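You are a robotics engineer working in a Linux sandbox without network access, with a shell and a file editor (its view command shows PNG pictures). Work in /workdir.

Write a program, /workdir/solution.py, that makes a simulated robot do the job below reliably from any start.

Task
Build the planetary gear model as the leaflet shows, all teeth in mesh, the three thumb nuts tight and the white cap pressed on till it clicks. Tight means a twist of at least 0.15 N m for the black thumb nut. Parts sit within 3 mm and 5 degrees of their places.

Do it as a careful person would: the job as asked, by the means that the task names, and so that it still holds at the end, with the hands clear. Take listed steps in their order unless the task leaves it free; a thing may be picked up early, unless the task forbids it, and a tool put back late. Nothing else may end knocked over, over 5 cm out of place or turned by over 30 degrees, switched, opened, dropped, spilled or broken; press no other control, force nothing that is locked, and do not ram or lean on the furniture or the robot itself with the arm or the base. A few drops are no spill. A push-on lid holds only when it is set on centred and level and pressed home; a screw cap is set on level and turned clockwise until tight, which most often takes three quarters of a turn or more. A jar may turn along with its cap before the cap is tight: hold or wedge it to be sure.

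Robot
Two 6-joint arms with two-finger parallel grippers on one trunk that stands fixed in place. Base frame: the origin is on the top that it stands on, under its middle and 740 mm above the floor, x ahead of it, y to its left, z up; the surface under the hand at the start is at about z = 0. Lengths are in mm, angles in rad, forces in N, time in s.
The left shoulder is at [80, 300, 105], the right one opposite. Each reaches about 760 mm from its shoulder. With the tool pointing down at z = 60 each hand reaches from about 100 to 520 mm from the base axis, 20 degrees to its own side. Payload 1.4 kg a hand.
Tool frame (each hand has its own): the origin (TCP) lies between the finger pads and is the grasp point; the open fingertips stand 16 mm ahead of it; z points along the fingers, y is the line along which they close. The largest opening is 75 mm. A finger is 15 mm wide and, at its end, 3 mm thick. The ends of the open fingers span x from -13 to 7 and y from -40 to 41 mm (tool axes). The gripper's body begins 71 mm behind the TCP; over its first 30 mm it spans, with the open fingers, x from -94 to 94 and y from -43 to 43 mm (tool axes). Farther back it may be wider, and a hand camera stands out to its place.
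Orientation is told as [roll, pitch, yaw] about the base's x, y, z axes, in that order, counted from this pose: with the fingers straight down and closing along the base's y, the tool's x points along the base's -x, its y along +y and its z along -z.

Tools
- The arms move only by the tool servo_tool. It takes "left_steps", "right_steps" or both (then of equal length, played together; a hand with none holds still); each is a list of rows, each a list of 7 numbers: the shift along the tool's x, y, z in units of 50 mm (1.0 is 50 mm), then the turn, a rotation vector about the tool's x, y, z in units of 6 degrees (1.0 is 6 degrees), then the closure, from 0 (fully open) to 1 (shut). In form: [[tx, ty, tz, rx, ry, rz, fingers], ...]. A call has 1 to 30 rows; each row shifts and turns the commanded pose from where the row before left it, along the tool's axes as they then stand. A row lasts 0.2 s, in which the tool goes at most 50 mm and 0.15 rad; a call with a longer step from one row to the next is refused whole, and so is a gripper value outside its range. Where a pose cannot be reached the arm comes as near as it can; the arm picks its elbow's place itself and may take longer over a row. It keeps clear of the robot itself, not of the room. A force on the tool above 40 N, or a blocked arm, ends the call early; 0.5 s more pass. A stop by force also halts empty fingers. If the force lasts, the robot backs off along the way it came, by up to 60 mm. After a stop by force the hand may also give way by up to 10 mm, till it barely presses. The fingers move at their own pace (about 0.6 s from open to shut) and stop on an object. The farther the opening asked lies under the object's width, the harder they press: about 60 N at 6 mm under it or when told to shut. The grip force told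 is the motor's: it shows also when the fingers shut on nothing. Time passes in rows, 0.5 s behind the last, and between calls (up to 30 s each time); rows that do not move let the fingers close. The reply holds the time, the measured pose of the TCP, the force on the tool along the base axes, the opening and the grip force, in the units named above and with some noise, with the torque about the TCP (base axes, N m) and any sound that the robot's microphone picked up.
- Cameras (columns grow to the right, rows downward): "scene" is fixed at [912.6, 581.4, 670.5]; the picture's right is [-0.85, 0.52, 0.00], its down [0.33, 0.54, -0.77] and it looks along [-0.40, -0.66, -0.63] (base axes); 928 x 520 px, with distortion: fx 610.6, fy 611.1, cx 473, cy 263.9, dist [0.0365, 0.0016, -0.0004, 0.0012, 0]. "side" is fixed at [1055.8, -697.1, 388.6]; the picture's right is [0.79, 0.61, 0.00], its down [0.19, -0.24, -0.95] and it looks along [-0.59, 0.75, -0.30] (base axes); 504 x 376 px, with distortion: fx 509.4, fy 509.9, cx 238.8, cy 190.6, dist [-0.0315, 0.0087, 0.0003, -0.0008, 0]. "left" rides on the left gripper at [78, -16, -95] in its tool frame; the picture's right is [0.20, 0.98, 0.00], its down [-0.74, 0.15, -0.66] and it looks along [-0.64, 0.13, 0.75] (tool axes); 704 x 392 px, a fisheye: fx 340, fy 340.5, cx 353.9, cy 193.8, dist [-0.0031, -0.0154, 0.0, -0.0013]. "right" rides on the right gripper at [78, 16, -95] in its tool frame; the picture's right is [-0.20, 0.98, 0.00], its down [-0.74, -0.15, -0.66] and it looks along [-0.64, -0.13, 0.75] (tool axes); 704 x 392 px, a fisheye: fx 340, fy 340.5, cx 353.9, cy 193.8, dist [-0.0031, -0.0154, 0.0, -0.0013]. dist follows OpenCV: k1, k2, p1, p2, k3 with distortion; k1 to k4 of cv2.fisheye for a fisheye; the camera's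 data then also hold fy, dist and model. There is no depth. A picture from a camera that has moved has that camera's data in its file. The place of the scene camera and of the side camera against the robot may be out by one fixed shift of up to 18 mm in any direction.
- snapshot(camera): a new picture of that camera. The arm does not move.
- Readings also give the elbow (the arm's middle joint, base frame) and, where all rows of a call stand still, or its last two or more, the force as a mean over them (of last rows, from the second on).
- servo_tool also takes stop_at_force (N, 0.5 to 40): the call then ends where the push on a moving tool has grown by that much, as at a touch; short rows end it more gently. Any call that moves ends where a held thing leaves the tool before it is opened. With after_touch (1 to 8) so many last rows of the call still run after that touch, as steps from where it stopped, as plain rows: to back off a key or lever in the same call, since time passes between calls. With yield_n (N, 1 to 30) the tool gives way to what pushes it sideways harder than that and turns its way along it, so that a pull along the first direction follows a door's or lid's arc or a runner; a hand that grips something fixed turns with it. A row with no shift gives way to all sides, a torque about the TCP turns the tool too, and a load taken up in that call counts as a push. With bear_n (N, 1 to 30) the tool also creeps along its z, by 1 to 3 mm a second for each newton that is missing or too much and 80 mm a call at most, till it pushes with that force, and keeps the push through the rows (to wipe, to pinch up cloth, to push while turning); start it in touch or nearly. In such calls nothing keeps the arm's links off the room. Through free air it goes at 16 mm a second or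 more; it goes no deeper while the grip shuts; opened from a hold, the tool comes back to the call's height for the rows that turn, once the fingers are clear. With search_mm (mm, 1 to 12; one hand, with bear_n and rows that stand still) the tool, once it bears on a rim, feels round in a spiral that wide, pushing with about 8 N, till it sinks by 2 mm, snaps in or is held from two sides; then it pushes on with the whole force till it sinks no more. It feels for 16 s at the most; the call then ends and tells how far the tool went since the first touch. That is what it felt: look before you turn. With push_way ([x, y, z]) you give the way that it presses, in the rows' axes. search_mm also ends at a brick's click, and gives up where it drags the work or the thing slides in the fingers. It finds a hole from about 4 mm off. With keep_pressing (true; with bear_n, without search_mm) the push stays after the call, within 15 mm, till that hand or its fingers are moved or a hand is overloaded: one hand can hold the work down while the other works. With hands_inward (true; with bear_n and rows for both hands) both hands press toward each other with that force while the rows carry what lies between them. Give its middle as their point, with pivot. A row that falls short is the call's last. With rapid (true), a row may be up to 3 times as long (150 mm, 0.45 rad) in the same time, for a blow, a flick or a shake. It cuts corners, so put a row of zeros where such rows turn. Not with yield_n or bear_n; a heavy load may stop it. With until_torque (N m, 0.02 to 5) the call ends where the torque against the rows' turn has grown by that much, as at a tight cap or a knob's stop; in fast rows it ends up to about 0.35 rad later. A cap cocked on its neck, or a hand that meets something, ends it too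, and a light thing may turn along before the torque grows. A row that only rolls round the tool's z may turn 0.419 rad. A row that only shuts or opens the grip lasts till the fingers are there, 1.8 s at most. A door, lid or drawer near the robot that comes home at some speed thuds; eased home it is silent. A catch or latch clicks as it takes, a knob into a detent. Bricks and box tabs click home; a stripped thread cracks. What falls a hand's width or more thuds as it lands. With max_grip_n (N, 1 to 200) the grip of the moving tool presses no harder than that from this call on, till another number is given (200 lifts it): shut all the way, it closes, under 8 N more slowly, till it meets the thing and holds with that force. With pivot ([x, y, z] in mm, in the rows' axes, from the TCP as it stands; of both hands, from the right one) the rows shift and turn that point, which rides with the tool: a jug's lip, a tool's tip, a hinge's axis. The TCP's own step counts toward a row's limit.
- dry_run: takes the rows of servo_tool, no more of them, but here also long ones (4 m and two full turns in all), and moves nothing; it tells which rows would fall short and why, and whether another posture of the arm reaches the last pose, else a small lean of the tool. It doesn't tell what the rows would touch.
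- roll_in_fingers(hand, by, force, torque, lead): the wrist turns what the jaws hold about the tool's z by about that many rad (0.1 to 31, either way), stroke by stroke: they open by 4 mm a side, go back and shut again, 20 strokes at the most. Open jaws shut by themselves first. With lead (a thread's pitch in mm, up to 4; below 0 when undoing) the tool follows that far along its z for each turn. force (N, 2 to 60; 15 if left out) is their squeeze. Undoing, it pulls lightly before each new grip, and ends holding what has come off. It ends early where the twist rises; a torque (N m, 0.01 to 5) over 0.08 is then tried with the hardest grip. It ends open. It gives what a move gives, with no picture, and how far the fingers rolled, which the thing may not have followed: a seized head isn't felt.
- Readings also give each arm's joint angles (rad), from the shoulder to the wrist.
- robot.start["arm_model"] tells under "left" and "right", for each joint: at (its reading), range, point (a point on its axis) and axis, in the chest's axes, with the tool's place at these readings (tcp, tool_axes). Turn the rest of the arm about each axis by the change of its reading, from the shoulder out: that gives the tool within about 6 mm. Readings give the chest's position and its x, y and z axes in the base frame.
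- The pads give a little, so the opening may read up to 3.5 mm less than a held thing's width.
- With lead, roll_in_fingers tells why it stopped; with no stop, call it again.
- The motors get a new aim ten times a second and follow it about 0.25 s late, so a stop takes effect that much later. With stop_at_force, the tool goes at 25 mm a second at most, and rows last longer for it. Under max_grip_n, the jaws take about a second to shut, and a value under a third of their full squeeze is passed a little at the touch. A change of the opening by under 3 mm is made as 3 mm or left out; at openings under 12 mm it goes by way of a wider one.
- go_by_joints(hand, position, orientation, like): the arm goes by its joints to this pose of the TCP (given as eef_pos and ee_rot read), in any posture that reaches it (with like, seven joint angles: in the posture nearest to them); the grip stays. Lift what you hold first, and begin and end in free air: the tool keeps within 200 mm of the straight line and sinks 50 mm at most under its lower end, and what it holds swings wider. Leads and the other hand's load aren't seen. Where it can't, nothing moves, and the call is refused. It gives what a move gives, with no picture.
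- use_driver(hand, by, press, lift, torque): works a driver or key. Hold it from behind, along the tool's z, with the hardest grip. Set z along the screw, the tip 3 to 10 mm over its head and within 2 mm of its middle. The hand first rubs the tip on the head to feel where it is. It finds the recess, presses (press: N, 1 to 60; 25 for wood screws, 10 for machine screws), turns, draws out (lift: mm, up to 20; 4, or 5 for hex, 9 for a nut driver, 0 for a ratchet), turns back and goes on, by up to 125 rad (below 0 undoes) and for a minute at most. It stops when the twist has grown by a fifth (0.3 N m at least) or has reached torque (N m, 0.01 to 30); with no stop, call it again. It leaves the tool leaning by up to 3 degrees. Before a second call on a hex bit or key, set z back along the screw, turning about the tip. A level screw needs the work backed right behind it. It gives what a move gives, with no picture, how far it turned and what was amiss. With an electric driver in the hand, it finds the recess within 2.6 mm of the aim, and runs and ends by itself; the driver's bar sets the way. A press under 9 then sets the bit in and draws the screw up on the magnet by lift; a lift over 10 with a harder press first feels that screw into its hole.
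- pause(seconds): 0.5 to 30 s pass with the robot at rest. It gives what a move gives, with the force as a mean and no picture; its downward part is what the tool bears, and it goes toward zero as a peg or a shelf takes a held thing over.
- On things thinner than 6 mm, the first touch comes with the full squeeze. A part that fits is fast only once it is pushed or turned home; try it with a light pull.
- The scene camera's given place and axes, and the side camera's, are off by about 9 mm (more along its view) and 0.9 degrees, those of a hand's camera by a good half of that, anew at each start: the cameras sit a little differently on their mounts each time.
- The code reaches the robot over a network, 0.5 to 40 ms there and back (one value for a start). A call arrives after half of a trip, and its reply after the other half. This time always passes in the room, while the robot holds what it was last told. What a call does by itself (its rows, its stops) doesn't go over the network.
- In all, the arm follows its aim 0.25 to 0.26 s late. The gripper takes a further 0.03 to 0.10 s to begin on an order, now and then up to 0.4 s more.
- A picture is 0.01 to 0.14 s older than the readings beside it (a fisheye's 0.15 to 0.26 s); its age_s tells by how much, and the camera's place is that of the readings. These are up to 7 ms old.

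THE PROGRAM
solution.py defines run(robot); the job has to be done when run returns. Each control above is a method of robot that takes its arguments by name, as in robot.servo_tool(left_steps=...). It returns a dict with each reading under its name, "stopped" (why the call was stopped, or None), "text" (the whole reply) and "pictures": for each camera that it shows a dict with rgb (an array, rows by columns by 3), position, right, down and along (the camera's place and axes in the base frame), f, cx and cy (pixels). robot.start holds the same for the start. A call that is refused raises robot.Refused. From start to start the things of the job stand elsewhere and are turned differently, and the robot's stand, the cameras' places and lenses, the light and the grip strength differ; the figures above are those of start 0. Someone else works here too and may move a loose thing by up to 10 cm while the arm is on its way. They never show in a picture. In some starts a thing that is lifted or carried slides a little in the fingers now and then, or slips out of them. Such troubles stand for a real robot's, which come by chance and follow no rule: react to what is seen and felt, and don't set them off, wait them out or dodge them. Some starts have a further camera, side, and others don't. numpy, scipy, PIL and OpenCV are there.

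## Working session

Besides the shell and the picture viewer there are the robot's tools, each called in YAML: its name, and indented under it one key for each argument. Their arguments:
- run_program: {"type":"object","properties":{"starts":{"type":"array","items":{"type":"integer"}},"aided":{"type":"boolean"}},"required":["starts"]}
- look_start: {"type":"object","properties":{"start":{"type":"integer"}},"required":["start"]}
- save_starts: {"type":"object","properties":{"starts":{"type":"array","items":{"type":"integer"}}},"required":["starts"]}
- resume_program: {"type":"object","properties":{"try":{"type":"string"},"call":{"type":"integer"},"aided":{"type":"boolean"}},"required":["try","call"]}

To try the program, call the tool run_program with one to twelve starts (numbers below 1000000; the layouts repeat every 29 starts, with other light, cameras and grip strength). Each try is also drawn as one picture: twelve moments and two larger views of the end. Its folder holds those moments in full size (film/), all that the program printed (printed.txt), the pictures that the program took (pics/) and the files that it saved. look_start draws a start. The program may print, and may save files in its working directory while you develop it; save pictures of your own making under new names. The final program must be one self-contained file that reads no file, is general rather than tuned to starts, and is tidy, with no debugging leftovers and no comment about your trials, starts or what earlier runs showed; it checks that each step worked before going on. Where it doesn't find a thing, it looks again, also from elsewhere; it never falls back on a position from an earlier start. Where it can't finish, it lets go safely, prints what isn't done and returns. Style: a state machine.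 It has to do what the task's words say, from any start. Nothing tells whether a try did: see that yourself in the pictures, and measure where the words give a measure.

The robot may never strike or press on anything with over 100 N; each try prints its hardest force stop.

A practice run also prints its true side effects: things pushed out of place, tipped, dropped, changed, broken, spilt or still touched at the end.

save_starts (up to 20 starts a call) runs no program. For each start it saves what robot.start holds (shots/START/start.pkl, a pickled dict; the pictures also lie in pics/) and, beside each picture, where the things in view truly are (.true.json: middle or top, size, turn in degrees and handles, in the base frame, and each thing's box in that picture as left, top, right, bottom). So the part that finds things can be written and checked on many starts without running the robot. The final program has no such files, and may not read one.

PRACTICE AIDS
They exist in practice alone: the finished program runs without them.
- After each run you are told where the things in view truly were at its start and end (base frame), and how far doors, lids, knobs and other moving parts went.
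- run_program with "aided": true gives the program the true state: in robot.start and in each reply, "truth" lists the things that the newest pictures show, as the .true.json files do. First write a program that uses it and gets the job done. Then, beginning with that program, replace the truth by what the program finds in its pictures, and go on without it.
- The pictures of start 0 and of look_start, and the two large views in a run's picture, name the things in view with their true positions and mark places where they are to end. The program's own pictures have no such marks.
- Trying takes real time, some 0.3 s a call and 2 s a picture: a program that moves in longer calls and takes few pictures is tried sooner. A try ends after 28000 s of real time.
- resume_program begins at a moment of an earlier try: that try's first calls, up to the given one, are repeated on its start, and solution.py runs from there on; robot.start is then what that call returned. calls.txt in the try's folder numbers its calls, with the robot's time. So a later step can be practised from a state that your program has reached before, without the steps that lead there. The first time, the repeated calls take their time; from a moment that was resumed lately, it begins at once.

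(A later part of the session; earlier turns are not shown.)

```bash
cd /workdir; ls; ls dev src; wc -l src/*.py; cat dev/dv.py; cat dev/build.sh; cat dev/lg.sh
```

```text
dev
pics
runs
shots
solution.py
src
start0
dev:
__pycache__
ba.pkl
ba.py
build.sh
cal.py
cam.py
drift.py
dv.py
ex.py
fing.py
fing2.py
fit.py
hue.py
kd.pkl
kfit.py
kid.py
kin.py
lab.py
lag.py
leaf1.py
lg.sh
mast.py
ov.py
pl.py
plan.py
plot.py
pul.py
seq.py
sol.py
sol020.py
sol20.py
sol_020.py
stk.py
sub.py
sv.py
taps.py
view.py
zoom.py

src:
a_geometry.py
b_shapes.py
c_vision.py
d_arm.py
e_parts.py
f_builder.py
   88 src/a_geometry.py
  193 src/b_shapes.py
  218 src/c_vision.py
  337 src/d_arm.py
   80 src/e_parts.py
  625 src/f_builder.py
 1541 total
import sys,os,pickle,time,glob,io; sys.path.insert(0,'/workdir/dev')
import sol
from sol import *
np.set_printoptions(precision=2,suppress=True,linewidth=200)
NAMES={id(v):k for k,v in vars(sol).items() if isinstance(v,(Shape,Part,Blob))}
def pp(T): return '%s r%s'%(T[:3,3],turn_of(T[:3,:3])/DEG)
def sd(c): return np.sqrt(np.diag(c))/np.array([1,1,1,DEG,DEG,DEG])
def errs(a): return '%s %s | %s %s'%(a.errors[:3],a.errors[3:9]/DEG,a.errors[9:12],a.errors[12:]/DEG)
class P(pickle.Pickler):
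    def persistent_id(s,o):
        if isinstance(o,Log): return 'robot'
        return NAMES.get(id(o))
class U(pickle.Unpickler):
    robot=None
    def persistent_load(s,k): return s.robot if k=='robot' else getattr(sol,k)
def dump(o,f): P(f).dump(o); f.flush()
def load(f,robot=None):
    u=U(open(f,'rb') if isinstance(f,str) else f); u.robot=robot; return u.load()
def loadall(name):
    out=[]
    with open(name,'rb') as f:
        while True:
            try: out.append(load(f))
            except (EOFError,pickle.UnpicklingError): return out
class Log:
    """wraps the robot, keeps every reply (without pixels)"""
    def __init__(s,robot,n=0,budget=1e9):
        s.r=robot; s.start=robot.start; s.Refused=robot.Refused; s.f=open('log.pkl','wb'); s.n=n; s.t0=time.time(); s.budget=budget; s.time=0; s.truth=None
    def __getattr__(s,name):
        if name.startswith('__'): raise AttributeError(name)
        def f(**kw):
            if time.time()-s.t0>s.budget: raise SystemError('dev budget')
            t=time.time(); o=getattr(s.r,name)(**kw); s.n+=1; s.time=o.get('time_s',s.time); s.truth=o.get('truth',s.truth)
            e={k:v for k,v in o.items() if k!='pictures'}; e['real']=time.time()-t
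            dump((s.n,name,kw,e),s.f)
            for l in o.get('text','').split('\n'):
                if name!='snapshot' and l.strip() and not l.startswith(('left_','right_','time_s','chest','left joints','right joints','stops so','truth')): print('  [%d] %s'%(s.n,l[:220]))
            for p in o.get('pictures',{}).values(): p['call']=s.n
            return o
        return f
FITS=[None]
def hook():
    FITS[0]=open('fits.pkl','wb'); os.makedirs('im',exist_ok=True)
    init,track,blank=View.__init__,View.track,View.blank_fingers
    def i2(s,pic,*a):
        init(s,pic,*a); s.call=pic.get('call',0); s.meta={k:v for k,v in pic.items() if k!='rgb'}; s.fingers=None
        cv2.imwrite('im/%04d.png'%s.call,np.asarray(pic['rgb'])[...,::-1])
    def b2(s,tool,opening): blank(s,tool,opening); s.fingers=(inv(s.pose)@tool,opening)
    def t2(s,shape,pose,cover,others=(),*a,**k):
        f=track(s,shape,pose,cover,others,*a,**k)
        dump(dict(call=s.call,meta=s.meta,cam=s.pose,fingers=s.fingers,shape=shape,start=pose,cover=cover,others=list(others),args=(a,k),fit=f),FITS[0])
        d=step_between(pose,f.pose); print('    #%d %s %.2f/%d %s d%s %s'%(s.call,NAMES.get(id(shape),'STACK'),f.support,f.count,f.pose[:3,3],d[:3],d[3:]/DEG)); return f
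    View.__init__,View.track,View.blank_fingers=i2,t2,b2
    settle=Arm.settle
    def s2(a,goal,*x,**k):
        n=a.robot.n; ok=settle(a,goal,*x,**k); m=a.miss_below(goal,k.get('point',np.zeros(3)))[0]; print('    settle',ok,a.robot.n-n,m[:3],m[3:]/DEG,'q2 %.2f'%a.joints[2]); return ok
    Arm.settle=s2
    sight=Builder.sight
    def g2(b,*x,**k):
        v=sight(b,*x,**k); T=inv(b.base)@b.arm.tool@b.held; print('   => %d off'%b.robot.n,b.offset(),'tip',T[:2,2]/DEG,'yaw %.1f'%(wrap(yaw_of(T)-b.yaw)/DEG),'F',b.arm.force,'w',b.arm.opening,truth(b)); return v
    Builder.sight=g2
    twist=Arm.twist
    def w2(a,*x):
        h=heading_of(a.tool); ok=twist(a,*x); print('    twist',ok,'%.1f'%(wrap(h-heading_of(a.tool))/DEG),'M',a.moment,'F',a.force,a.opening,a.squeeze); return ok
    Arm.twist=w2
    swing=Arm.swing
    def sw2(a,poses,opening):
        swing(a,poses,opening); m=a.miss(poses[-1],a.joints)[0]
        if opening<30: print('    #  swing',m[:3],'M %.2f'%a.moment[2],a.force,a.opening,a.squeeze)
    Arm.swing=sw2
    let=Builder.look_at_plate
    def l2(b,pose):
        v=let(b,pose)
        if b.held is None: print('   => %d released'%b.robot.n,truth(b))
        return v
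    Builder.look_at_plate=l2
def truth(b):
    tr=b.robot.truth
    if not tr or b.job is None: return ''
    base=[t for t in tr if 'base' in t['name']]; key={'hand wheel':'wheel','white cap':'cap','carrier':'carrier'}.get(b.job.part.name,b.job.part.name)
    c=[t for t in tr if key in t['name']]
    if not c or not base: return ''
    B=np.array(base[0]['centre']); s=B[:2]+b.job.slot; t=min(c,key=lambda t:norm(t['centre'][:2]-s))
    return 'TRUE %s z %.1f yaw %s tilt %s base %s'%(t['centre'][:2]-s,t['foot_top_z'][0]-base[0]['foot_top_z'][0]-PLATE_TOP,t['yaw'],t['tilt'],B)
def viewof(run,r):
    pic=dict(r['meta']); pic['rgb']=cv2.imread('%s/im/%04d.png'%(run,r['call']))[...,::-1]; v=View(pic,r['cam'])
    if r['fingers'] is not None: v.blank_fingers(r['cam']@r['fingers'][0],r['fingers'][1])
    return v
def drive(robot,setup=None,ckpt=None,budget=1e9,state=None,stop=None):
    r=Log(robot,budget=budget); hook(); os.makedirs('ck',exist_ok=True)
    if ckpt: r.n,name,b=load(ckpt,r); st=getattr(b,state or name)
    else: b=Builder(r); st=b.survey
    if setup: setup(b)
    try:
        while st:
            with open('ck/%04d_%s.pkl'%(r.n,st.__name__),'wb') as f: dump((r.n,st.__name__,b),f)
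            print('## %d %s %s t=%.0f real=%.0f'%(r.n,st.__name__,'%s %s'%(b.job.part.name,b.job.slot) if b.job else '',r.time,time.time()-r.t0),flush=True)
            if stop and stop(b,st.__name__): break
            st=b.advance(st) if hasattr(b,'advance') else st()
    except Exception as e:
        import traceback; print(traceback.format_exc()[-500:])
    print('END call',r.n,'t=%.0f real=%.0f'%(r.time,time.time()-r.t0)); print(' '*1500)
    return b
def startno(): return int(os.getcwd().split('start')[-1])
#!/bin/bash
cat /workdir/src/[a-z]_*.py > /workdir/dev/sol.py
#!/bin/bash
# lg.sh RUN fromcall tocall [all]
grep -v '^ *$' /workdir/runs/$1/printed.txt | awk -v a=$2 -v b=$3 '/^## /{n=$2} n>=a&&n<=b' | if [ -z "$4" ]; then grep -v '^    #'; else cat; fi | sed 's/ base \[460. -20.  34.\]//; s/  */ /g' | cut -c1-170
```

```bash
cd /workdir; cat src/a_geometry.py src/b_shapes.py src/c_vision.py
```

```text
from itertools import product

import cv2
import numpy as np
from numpy.linalg import inv, norm
from scipy.spatial.transform import Rotation

DEG = np.pi / 180
UP = np.array([0.0, 0.0, 1.0])


class Trouble(Exception):
    """A step did not come off; the text says what was seen or felt."""


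# ---------------------------------------------------------------- rigid motions

def turned(vector):
    """The rotation matrix of a rotation vector."""
    return cv2.Rodrigues(np.array(vector, float))[0]


def turn_of(matrix):
    """The rotation vector of a rotation matrix."""
    return Rotation.from_matrix(matrix).as_rotvec()


def frame(place=(0, 0, 0), axes=None):
    pose = np.eye(4)
    pose[:3, 3] = place
    if axes is not None:
        pose[:3, :3] = axes
    return pose


def upright(place, yaw=0.0):
    return frame(place, turned(yaw * UP))


def carry(pose, points):
    return np.asarray(points, float) @ pose[:3, :3].T + pose[:3, 3]


def nudged(pose, step):
    """The pose after a shift and a turn (six numbers) in its own axes."""
    return pose @ frame(step[:3], turned(step[3:]))


def step_between(first, second):
    relative = inv(first) @ second
    return np.r_[relative[:3, 3], turn_of(relative[:3, :3])]


def raised(pose, height):
    return frame(height * UP) @ pose


def swung(pose, point, vector):
    """The pose turned about a fixed point."""
    return frame(point, turned(vector)) @ frame(-np.asarray(point)) @ pose


def yaw_of(pose):
    return np.arctan2(pose[1, 0] - pose[0, 1], pose[0, 0] + pose[1, 1])


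def lean_of(pose):
    return np.arccos(np.clip(pose[2, 2], -1, 1))


def wrap(angle, period=2 * np.pi):
    return (angle + period / 2) % period - period / 2


def polar(radius, angle, z=0.0):
    return np.array([radius * np.cos(angle), radius * np.sin(angle), z])


def hand_axes(heading, lean):
    """Fingers pointing down, leaning towards the heading and closing across it."""
    return turned(heading * UP) @ turned([0, -lean, 0]) @ np.diag([-1.0, 1.0, -1.0])


def spread(across, up, tip, yaw):
    """The covariance of an upright thing's pose."""
    return np.diag(np.square([across, across, up, tip, tip, yaw]))


# ---------------------------------------------------------------- what things look like

def ring_edge(radius, z, at=(0, 0), arc=(0, 2 * np.pi)):
    """Points on a level circle, each with its tangent."""
    count = int(np.clip(radius * (arc[1] - arc[0]) / 1.6, 12, 150))
    a = arc[0] + (np.arange(count) + 0.5) * (arc[1] - arc[0]) / count
    return np.c_[at[0] + radius * np.cos(a), at[1] + radius * np.sin(a), np.full(count, z),
                 -np.sin(a), np.cos(a), np.zeros(count)]


def line_edge(start, end, pitch=1.6):
    """Points on a straight edge, each with its tangent."""
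    start, way = np.array(start, float), np.subtract(end, start)
    count = max(2, round(norm(way) / pitch))
    share = (np.arange(count)[:, None] + 0.5) / count
    return np.c_[start + way * share, np.tile(way / norm(way), (count, 1))]


def repeated(edges, fold):
    """The edges, set all round the axis so many times."""
    edges = np.vstack(edges)
    turns = [turned(2 * np.pi * k / fold * UP).T for k in range(fold)]
    return [np.c_[edges[:, :3] @ axes, edges[:, 3:] @ axes] for axes in turns]


class Shape:
    """A thing's edges and bulk in its own frame, whose z is its axis.

    edges: what can be seen without knowing how the thing is turned; marks: what shows its turn,
    fold times round; walls: upright cylinders (x, y, radius, z0, z1), seen by their outlines;
    tubes: solids (x, y, outer radius, inner radius, z0, z1) that hide what lies behind them;
    skirts: edges of side faces, running anticlockwise, that show only where the face does.
    """

    def __init__(self, edges=(), walls=(), tubes=(), marks=(), fold=1, skirts=()):
        self.edges, self.walls, self.marks, self.fold = list(edges), walls, list(marks), fold
        self.tubes, self.skirts = np.array(tubes, float).reshape(-1, 6), list(skirts)

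    def outline(self, eye, marks=True):
        edges = self.edges + (self.marks if marks else [])
        for skirt in self.skirts:
            sight = eye - skirt[:, :3]
            edges = edges + [skirt[np.cross(sight, skirt[:, 3:])[:, 2] > 0.2 * norm(sight, axis=1)]]
        for x, y, radius, low, high in self.walls:
            towards = np.arctan2(eye[1] - y, eye[0] - x)
            aside = np.arccos(min(1, radius / np.hypot(eye[0] - x, eye[1] - y)))
            for angle in (towards - aside, towards + aside):
                foot = polar(radius, angle) + (x, y, 0)
                edges = edges + [line_edge(foot + low * UP, foot + high * UP)]
        return np.vstack(edges)

    def hides(self, points, eye):
        """Which of the points lie behind this thing for the eye."""
        x, y, outer, inner, low, high = self.tubes.T
        way = eye - points
        dx, dy = points[:, :1] - x, points[:, 1:2] - y
        a = way[:, :1] ** 2 + way[:, 1:2] ** 2 + 1e-9
        b, c = dx * way[:, :1] + dy * way[:, 1:2], dx * dx + dy * dy

        def within(radius):
            root = np.sqrt(np.maximum(b * b - a * (c - radius ** 2), 0))
            return (-b - root) / a, (-b + root) / a

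        levels = np.sort([(z - points[:, 2:]) / (way[:, 2:] + 1e-9) for z in (low + 0.1, high - 0.1)], 0)
        enter, leave = within(outer - 0.1)
        enter = np.maximum(np.maximum(enter, levels[0]), 0)
        leave = np.minimum(np.minimum(leave, levels[1]), 1)
        bore_in, bore_out = within(inner + 0.1)
        return ((enter < leave) & ~((inner > 0) & (bore_in <= enter) & (leave <= bore_out))).any(1)


class Stack:
    """Several things, given as (shape, pose) pairs, seen as one. Gears may turn, so their teeth are left out."""

    marks = ()

    def __init__(self, members):
        self.members = members

    def outline(self, eye, marks=True):
        edges = []
        for shape, pose in self.members:
            own = shape.outline(carry(inv(pose), eye), marks and shape is CARRIER)
            own = own[::3] if shape is RING else own
            edges.append(np.c_[carry(pose, own[:, :3]), own[:, 3:] @ pose[:3, :3].T])
        return np.vstack(edges)

    def hides(self, points, eye):
        backs = [(shape, inv(pose)) for shape, pose in self.members]
        return np.any([shape.hides(carry(back, points), carry(back, eye)) for shape, back in backs], 0)


STUDS = [polar(45, k * 120 * DEG + np.pi)[:2] for k in range(3)]
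PLATE_TOP = 9.4           # above the kit board
SEAT, GEAR_SEAT, CENTRE_TOP, SHOULDER, STUD_TOP = 1.7, 2.1, 16.5, 20.7, 39.6     # above the plate


def plate_shape():
    edges = repeated([line_edge((85, -74, 0), (85, 74, 0), 3)], 4)
    edges += [ring_edge(8, 0.7, at) for at in STUDS + [(0, 0)]]
    walls = [(0, 0, 5.85, 3, CENTRE_TOP - 2)]
    tubes = [(0, 0, 6, 0, 0, CENTRE_TOP)]
    for x, y in STUDS:
        walls += [(x, y, 5.85, 3, SHOULDER - 2), (x, y, 2.5, SHOULDER + 2, STUD_TOP - 3)]
        tubes += [(x, y, 5.85, 0, 0, SHOULDER), (x, y, 2.5, 0, 0, STUD_TOP)]
    return Shape(edges, walls, tubes)


def gear_marks():
    return repeated([line_edge((20, 0.8 * s, 17), (24.5, 0.8 * s, 17), 2) for s in (1, -1)]
                    + [line_edge((25.35, s, 4), (25.35, s, 13), 3) for s in (1, -1)], 15)


def carrier_rim(z):
    return [ring_edge(9.5, z, (-45, 0), (65 * DEG, 295 * DEG)), ring_edge(16, z, arc=(-28 * DEG, 28 * DEG)),
            line_edge((-17, 7.1, z), (-37, 7.1, z)), line_edge((-37, -7.1, z), (-17, -7.1, z))]


PLATE = plate_shape()
BEARING = Shape([ring_edge(radius, 8) for radius in (14.05, 11.6, 8.6, 6)], [(0, 0, 14, 1, 7)],
                [(0, 0, 13.8, 6, 0, 8)], skirts=[ring_edge(13.9, 0)])
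PLANET = Shape([ring_edge(18.85, 17), ring_edge(6.15, 17)], (), [(0, 0, 25.2, 6.15, 0, 16.7)], gear_marks(), 15)
SUN = Shape([ring_edge(18.85, 17), ring_edge(3, 60)], [(0, 0, 8.4, 19, 36), (0, 0, 4, 53.5, 58.5)],
            [(0, 0, 25.2, 0, 0, 16.7), (0, 0, 8.2, 0, 17, 38), (0, 0, 6.5, 0, 38, 52), (0, 0, 3.7, 0, 52, 59.5)],
            gear_marks(), 15, [ring_edge(8.4, 17), ring_edge(8.4, 38)])
SHANK = Shape(SUN.edges, SUN.walls, SUN.tubes,
              repeated([line_edge(polar(7.5, 30 * DEG, 39), polar(7.5, 30 * DEG, 50), 1)], 6), 6, SUN.skirts)
RING = Shape([ring_edge(78, 19), ring_edge(71.3, 19)], (), [(0, 0, 77.5, 65, 0, 19)],
             repeated([line_edge((66, 0.8 * s, 19), (70.5, 0.8 * s, 19), 2) for s in (1, -1)], 45), 45, [ring_edge(78, 0)])
CARRIER = Shape([ring_edge(9, 6)], (),
                [(0, 0, 14, 9, 0, 6)] + [(*(k * at), 6.5, 0, 0, 6) for at in STUDS for k in (0.4, 0.6, 0.8, 1)],
                repeated([ring_edge(3.05, 6, (-45, 0))] + carrier_rim(6), 3), 3, repeated(carrier_rim(0.1), 3))
NUT = Shape([ring_edge(11.2, 14), ring_edge(3.05, 14)], [(0, 0, 12.05, 5, 12)], [(0, 0, 11.5, 0, 4, 13.8)],
            skirts=[ring_edge(11.8, 3.9)])
WHEEL = Shape([ring_edge(26.1, 12), ring_edge(20.9, 12), ring_edge(12.15, 14)], [(0, 0, 27.3, 2, 9)],
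              [(0, 0, 26, 21, 0, 11.7), (0, 0, 11.5, 0, 0, 14)],
              repeated([line_edge((6.7, -3.2, 14), (6.7, 3.2, 14))], 6), 6, [ring_edge(27, 0)])
CAP = Shape([ring_edge(7.2, 14), ring_edge(10, 11.5)], [(0, 0, 10, 1, 10.5)],
            [(0, 0, 9.8, 0, 0, 11.5), (0, 0, 7.2, 0, 0, 14)], skirts=[ring_edge(10, 0)])

# The leaflet's frame lies on the table under the middle of its lower edge; it leans back along -x.
LEAFLET_HALF, LEAFLET_FOOT, LEAFLET_TOP = 210, np.array([0.0, 0.0, 5.0]), np.array([-148.5, 0.0, 267.0])
LEAFLET_CORNERS = np.array([end + (0, side * LEAFLET_HALF, 0) for end, side in
                            ((LEAFLET_FOOT, -1), (LEAFLET_FOOT, 1), (LEAFLET_TOP, 1), (LEAFLET_TOP, -1))])
LEAFLET = Shape([line_edge(LEAFLET_CORNERS[k - 1], LEAFLET_CORNERS[k], 5) for k in range(4)])

# A finger's outline as its own hand's camera sees it; y counts from the pad outwards.
FINGER = np.array([(-64.08, 2.33, -50), (-6.31, -1.13, 14.22), (5.5, -0.5, 16), (6.08, 1.91, 15.8),
                   (6.28, 6.66, -11.5), (6.44, 22.65, -50)])


def finger_points(points, side, opening):
    return (points + (0, opening / 2, 0)) * (1, side, 1)


def open_fingers_shape():
    edges = []
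    for side in (1, -1):
        corners = finger_points(FINGER, side, 75)
        for k, (start, end) in enumerate([(0.4, 0.95), (0.15, 0.85), (0.25, 0.75), (0.05, 0.9), (0.1, 0.7)]):
            way = corners[k + 1] - corners[k]
            edges.append(line_edge(corners[k] + start * way, corners[k] + end * way, 0.4 if k == 2 else 2))
    return Shape(edges)


OPEN_FINGERS = open_fingers_shape()


class Blob:
    """How a thing stands out in a picture: its colour, and points on it and beside it.

    colour is a hue in degrees, "white" or "black"; the thing looks the same fold times round.
    """

    def __init__(self, colour, inside, outside, contrast, fold=0):
        self.colour, self.contrast = colour, contrast
        self.inside, self.outside = (np.vstack(edges)[:, :3] for edges in (inside, outside))
        self.inside, self.outside = (points[::1 + len(points) // 36] for points in (self.inside, self.outside))
        self.yaws = np.arange(0, 360 / fold, 10) * DEG if fold else [0.0]


def square_edge(half):
    return repeated([line_edge((half, -half, 0), (half, half, 0), 20)], 4)


def leaflet_edge(grown):
    corners = LEAFLET_CORNERS.mean(0) + grown * (LEAFLET_CORNERS - LEAFLET_CORNERS.mean(0))
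    return [line_edge(corners[k - 1], corners[k], 45) for k in range(4)]


PLATE_BLOB = Blob("white", square_edge(74), square_edge(106), 0.25, 4)
LEAFLET_BLOB = Blob("white", leaflet_edge(0.95), leaflet_edge(1.1), 0.05)
LEAFLET_BLOB.yaws = np.arange(-24, 25, 6) * DEG
# ---------------------------------------------------------------- pictures

class Fit:
    """A thing as found in a picture: pose, its covariance, and the share of its edges that were seen."""

    def __init__(self, pose, cover, support, count):
        self.pose, self.cover, self.support, self.count = pose, cover, support, count


class View:
    """A picture together with its lens, the camera's pose and the gains that take out its colour cast."""

    def __init__(self, picture, pose=None, balance=1.0):
        self.rgb, self.balance = np.asarray(picture["rgb"], np.float32), balance
        self.focal = np.array([picture["f"], picture.get("fy", picture["f"])])
        self.centre = np.array([picture["cx"], picture["cy"]])
        self.dist = list(picture.get("dist", [0] * 5))
        self.fisheye = picture.get("model") == "fisheye"
        axes = np.array([picture["right"], picture["down"], picture["along"]], float).T
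        self.pose = frame(picture["position"], Rotation.from_matrix(axes).as_matrix()) if pose is None else pose
        self.clear = np.zeros(self.rgb.shape[:2], np.uint8)
        self.clear[3:-3, 3:-3] = 1
        if self.fisheye:
            rows, columns = np.indices(self.clear.shape)
            self.clear[np.hypot(columns - self.centre[0], rows - self.centre[1]) > 342] = 0
        self._fields = {}

    def pixels(self, points):
        """Where points, given in the camera's frame, show."""
        k = self.dist
        if self.fisheye:
            aside = np.hypot(points[..., 0], points[..., 1]) + 1e-9
            angle = np.arctan2(aside, points[..., 2])
            bent = angle * np.polyval([k[3], k[2], k[1], k[0], 1], angle ** 2)
            return points[..., :2] * (bent / aside)[..., None] * self.focal + self.centre
        x, y = points[..., 0] / points[..., 2], points[..., 1] / points[..., 2]
        r2 = x * x + y * y
        gain = np.polyval([k[4], k[1], k[0], 1], r2)
        bent = [x * gain + 2 * k[2] * x * y + k[3] * (r2 + 2 * x * x),
                y * gain + 2 * k[3] * x * y + k[2] * (r2 + 2 * y * y)]
        return np.stack(bent, -1) * self.focal + self.centre

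    def project(self, points):
        return self.pixels(carry(inv(self.pose), points))

    def sample(self, image, pixels, how=cv2.INTER_LINEAR):
        """The image's values at an array of pixels."""
        flat = np.asarray(pixels, np.float32).reshape(-1, 2)
        block = np.resize(flat, (len(flat) // 256 + 1, 256, 2))
        values = cv2.remap(image, block, None, how, borderMode=cv2.BORDER_REPLICATE)
        values = values.reshape(-1, *image.shape[2:])[:len(flat)]
        return values.reshape(pixels.shape[:-1] + image.shape[2:])

    def in_sight(self, points, others=()):
        """Which points are in the picture and not behind the fingers or the given (shape, pose) pairs."""
        seen = self.sample(self.clear, self.project(points), cv2.INTER_NEAREST) > 0
        for shape, pose in others:
            back = inv(pose)
            seen &= ~shape.hides(carry(back, points), carry(back, self.pose[:3, 3]))
        return seen

    def blank_fingers(self, tool, opening):
        base = np.array([(-70, 0, -62), (-70, 24, -62), (7, 0, -62), (7, 28, -62)])
        mask = np.zeros_like(self.clear)
        for side in (1, -1):
            for part in (FINGER[:5], np.vstack([FINGER[[0, 1, 4, 5]], base])):
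                corners = finger_points(part, side, opening)
                rims = np.linspace(corners[:, None], corners[None], 5).reshape(-1, 3)
                hull = cv2.convexHull(self.project(carry(tool, rims)).round().astype(np.int32))
                cv2.fillConvexPoly(mask, hull, 1)
        self.clear[cv2.dilate(mask, np.ones((5, 5), np.uint8)) > 0] = 0

    def balance_on(self, plate):
        """The gains that make the white plate white."""
        points = carry(plate, PLATE_BLOB.inside)
        white = np.median(self.sample(self.rgb, self.project(points[self.in_sight(points)])), 0)
        return white.mean() / white

    def tint(self, colour):
        """For each pixel, how much it is of the colour."""
        smooth = cv2.GaussianBlur(self.rgb * self.balance, (0, 0), 0.6)
        if colour == "white":
            return np.log(smooth.min(2) + 8)
        if colour == "black":
            return -np.log(smooth.max(2) + 8)
        hue, saturation, value = cv2.split(cv2.cvtColor(smooth, cv2.COLOR_RGB2HSV))
        return saturation * value / (value + 30) * np.exp(-(wrap(hue - colour, 360) / 18) ** 2)

    def scan(self, blob, middle, reach, pitch, apart):
        """Level poses within reach (along x and y) of the middle where the blob shows, the clearest first."""
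        tint = self.tint(blob.colour)
        shifts = np.mgrid[-reach[0]:reach[0] + 1:pitch, -reach[1]:reach[1] + 1:pitch, 0:1].reshape(3, -1).T
        places = (middle + shifts)[self.in_sight(middle + shifts + blob.inside.mean(0))]
        if not len(places):
            return []
        scores = []
        for yaw in blob.yaws:
            inside, outside = (self.sample(tint, self.project(places[:, None] + points @ turned(yaw * UP).T))
                               for points in (blob.inside, blob.outside))
            scores.append((np.quantile(inside, 0.3, 1) + inside.mean(1)
                           - np.quantile(outside, 0.7, 1) - outside.mean(1)) / 2)
        yaws, scores, found = np.argmax(scores, 0), np.max(scores, 0), []
        while scores.max() > blob.contrast and len(found) < 8:
            best = scores.argmax()
            found.append(upright(places[best], blob.yaws[yaws[best]]))
            scores[norm(places - places[best], axis=1) < apart] = -1
        return found

    def edge_field(self, blur):
        """The strength and direction of the picture's edges, as doubled angles."""
        if 0 not in self._fields:
            smooth = cv2.GaussianBlur(self.rgb, (0, 0), 0.8)
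            gx, gy = cv2.Sobel(smooth, -1, 1, 0) / 8, cv2.Sobel(smooth, -1, 0, 1) / 8
            field = np.dstack([(gx * gx - gy * gy).sum(2), 2 * (gx * gy).sum(2)])
            size = norm(field, axis=2, keepdims=True) + 1e-6
            self._fields[0] = field / size * np.minimum(np.sqrt(size) / 12, 1) * self.clear[..., None]
        if blur not in self._fields:
            self._fields[blur] = cv2.GaussianBlur(self._fields[0], (0, 0), blur)
        return self._fields[blur]

    def edges_of(self, shape, pose, others=(), marks=True):
        """The shape's edge points that this picture should show."""
        edges = shape.outline(carry(inv(pose), self.pose[:3, 3]), marks)
        return edges[self.in_sight(carry(pose, edges[:, :3]), [(shape, pose), *others])]

    def drawn(self, edges, pose):
        """Pixels and normals of edge points."""
        pixels = self.project(carry(pose, edges[:, :3]))
        along = self.project(carry(pose, edges[:, :3] + 0.1 * edges[:, 3:])) - pixels
        return pixels, along[:, ::-1] * (1, -1) / (norm(along, axis=1, keepdims=True) + 1e-9)

    def slopes(self, edges, pose):
        """How the pixels move with each of the six numbers of a small step of the pose."""
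        pixels = self.project(carry(pose, edges[:, :3]))
        sizes = [0.01] * 3 + [1e-4] * 3
        return np.array([(self.project(carry(nudged(pose, step), edges[:, :3])) - pixels) / size
                         for size, step in zip(sizes, np.diag(sizes))])

    def match(self, pixels, normals, blur):
        """How well the picture's edges lie along the given ones."""
        doubled = np.c_[normals[:, 0] ** 2 - normals[:, 1] ** 2, 2 * normals[:, 0] * normals[:, 1]]
        return (self.sample(self.edge_field(blur), pixels) * doubled.astype(np.float32)).sum((-1, -2))

    def nearest_edges(self, pixels, normals, reach):
        """Distance along each normal to the likeliest edge, and that edge's strength."""
        steps = np.arange(-reach - 1, reach + 1.01, 0.5)
        across = pixels[:, None] + steps[:, None] * normals[:, None]
        along = (normals[:, ::-1] * (-1, 1))[:, None]
        profile = sum(self.sample(self.rgb, across + k * along) for k in (-0.8, 0, 0.8)) / 3
        rise = norm(profile[:, 2:] - profile[:, :-2], axis=2)
        before, here, after = rise[:, :-2], rise[:, 1:-1], rise[:, 2:]
        score = np.sqrt(here) * (here > before) * (here >= after) * np.exp(-0.5 * (steps[2:-2] / reach) ** 2)
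        best = np.arange(len(pixels)), score.argmax(1)
        bend = np.minimum(before[best] - 2 * here[best] + after[best], -1e-6)
        offset = np.clip(0.25 * (before[best] - after[best]) / bend, -0.5, 0.5)
        return steps[2:-2][best[1]] + offset, here[best] * (score[best] > 0)

    def search(self, edges, pose, cover, seed):
        """The pose within the covariance whose edges match the picture best, by narrowing random draws."""
        rng = np.random.default_rng(seed)
        edges = rng.permutation(edges)[:250]
        start, prior, least = pose, inv(cover), cover * 1e-4
        for _ in range(9):
            pixels, normals = self.drawn(edges, pose)
            steps = rng.multivariate_normal(np.zeros(6), cover * 1.7, 1500)
            moves = np.tensordot(steps, self.slopes(edges, pose), 1)
            blur = float(np.clip(round(np.abs(moves).mean() / 2.5), 1, 5))
            total = steps + step_between(start, pose)
            score = self.match(pixels + moves, normals, blur) / len(edges)
            best = steps[np.argsort(0.002 * ((total @ prior) * total).sum(1) - score)[:40]]
            pose, cover = nudged(pose, best.mean(0)), np.cov(best.T) * 0.8 + least
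        return pose

    def refine(self, shape, pose, start, cover, others, marks):
        """Pulls the edges on to the picture's, held back by what was known (start and its covariance)."""
        prior = inv(cover)
        for reach in (3, 2, 2):
            edges = self.edges_of(shape, pose, others, marks)
            if len(edges) < 12:
                return Fit(start, cover, 0, 0)
            pixels, normals = self.drawn(edges, pose)
            gaps, strength = self.nearest_edges(pixels, normals, reach)
            rows = (self.slopes(edges, pose) * normals).sum(2).T
            step, gone = np.zeros(6), step_between(start, pose)
            for _ in range(5):
                weights = np.clip(strength / 12 - 0.25, 0, 1) / (1 + ((gaps - rows @ step) / 0.5) ** 2) / 0.7 ** 2
                known = rows.T @ (rows * weights[:, None]) + prior
                step = np.linalg.solve(known, rows.T @ (weights * gaps) - prior @ gone)
            pose = nudged(pose, step)
        support = np.mean((strength > 5) & (np.abs(gaps - rows @ step) < 0.9))
        return Fit(pose, inv(known), support, len(edges))

    def best_turn(self, shape, pose, others):
        """The pose turned about its axis till the shape's marks match."""
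        def score(turn):
            edges = self.edges_of(shape, turn, others)
            return self.match(*self.drawn(edges, turn), 1.0) / len(edges) if len(edges) else -1

        period = 2 * np.pi / shape.fold
        angles = np.linspace(-period / 2, period / 2, max(16, round(period / (1.5 * DEG))), endpoint=False)
        return max((pose @ upright((0, 0, 0), angle) for angle in angles), key=score)

    def track(self, shape, pose, cover, others=(), turn_known=True, tries=2):
        """Finds a thing near the pose where it is expected."""
        edges = self.edges_of(shape, pose, others, turn_known)
        if len(edges) < 12:
            return Fit(pose, cover, 0, 0)
        guesses = [pose] + [self.search(edges, pose, cover, seed) for seed in range(tries)]
        fit = max((self.refine(shape, guess, pose, cover, others, turn_known) for guess in guesses),
                  key=lambda found: found.support * np.sqrt(found.count))
        if turn_known or not shape.marks:
            return fit
        turn = inv(fit.pose) @ self.best_turn(shape, fit.pose, others)
        back = np.kron(np.eye(2), turn[:3, :3])
        cover = back.T @ cover @ back + spread(0, 0, 0, 2 * DEG)
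        return self.refine(shape, fit.pose @ turn, pose @ turn, cover, others, True)
```

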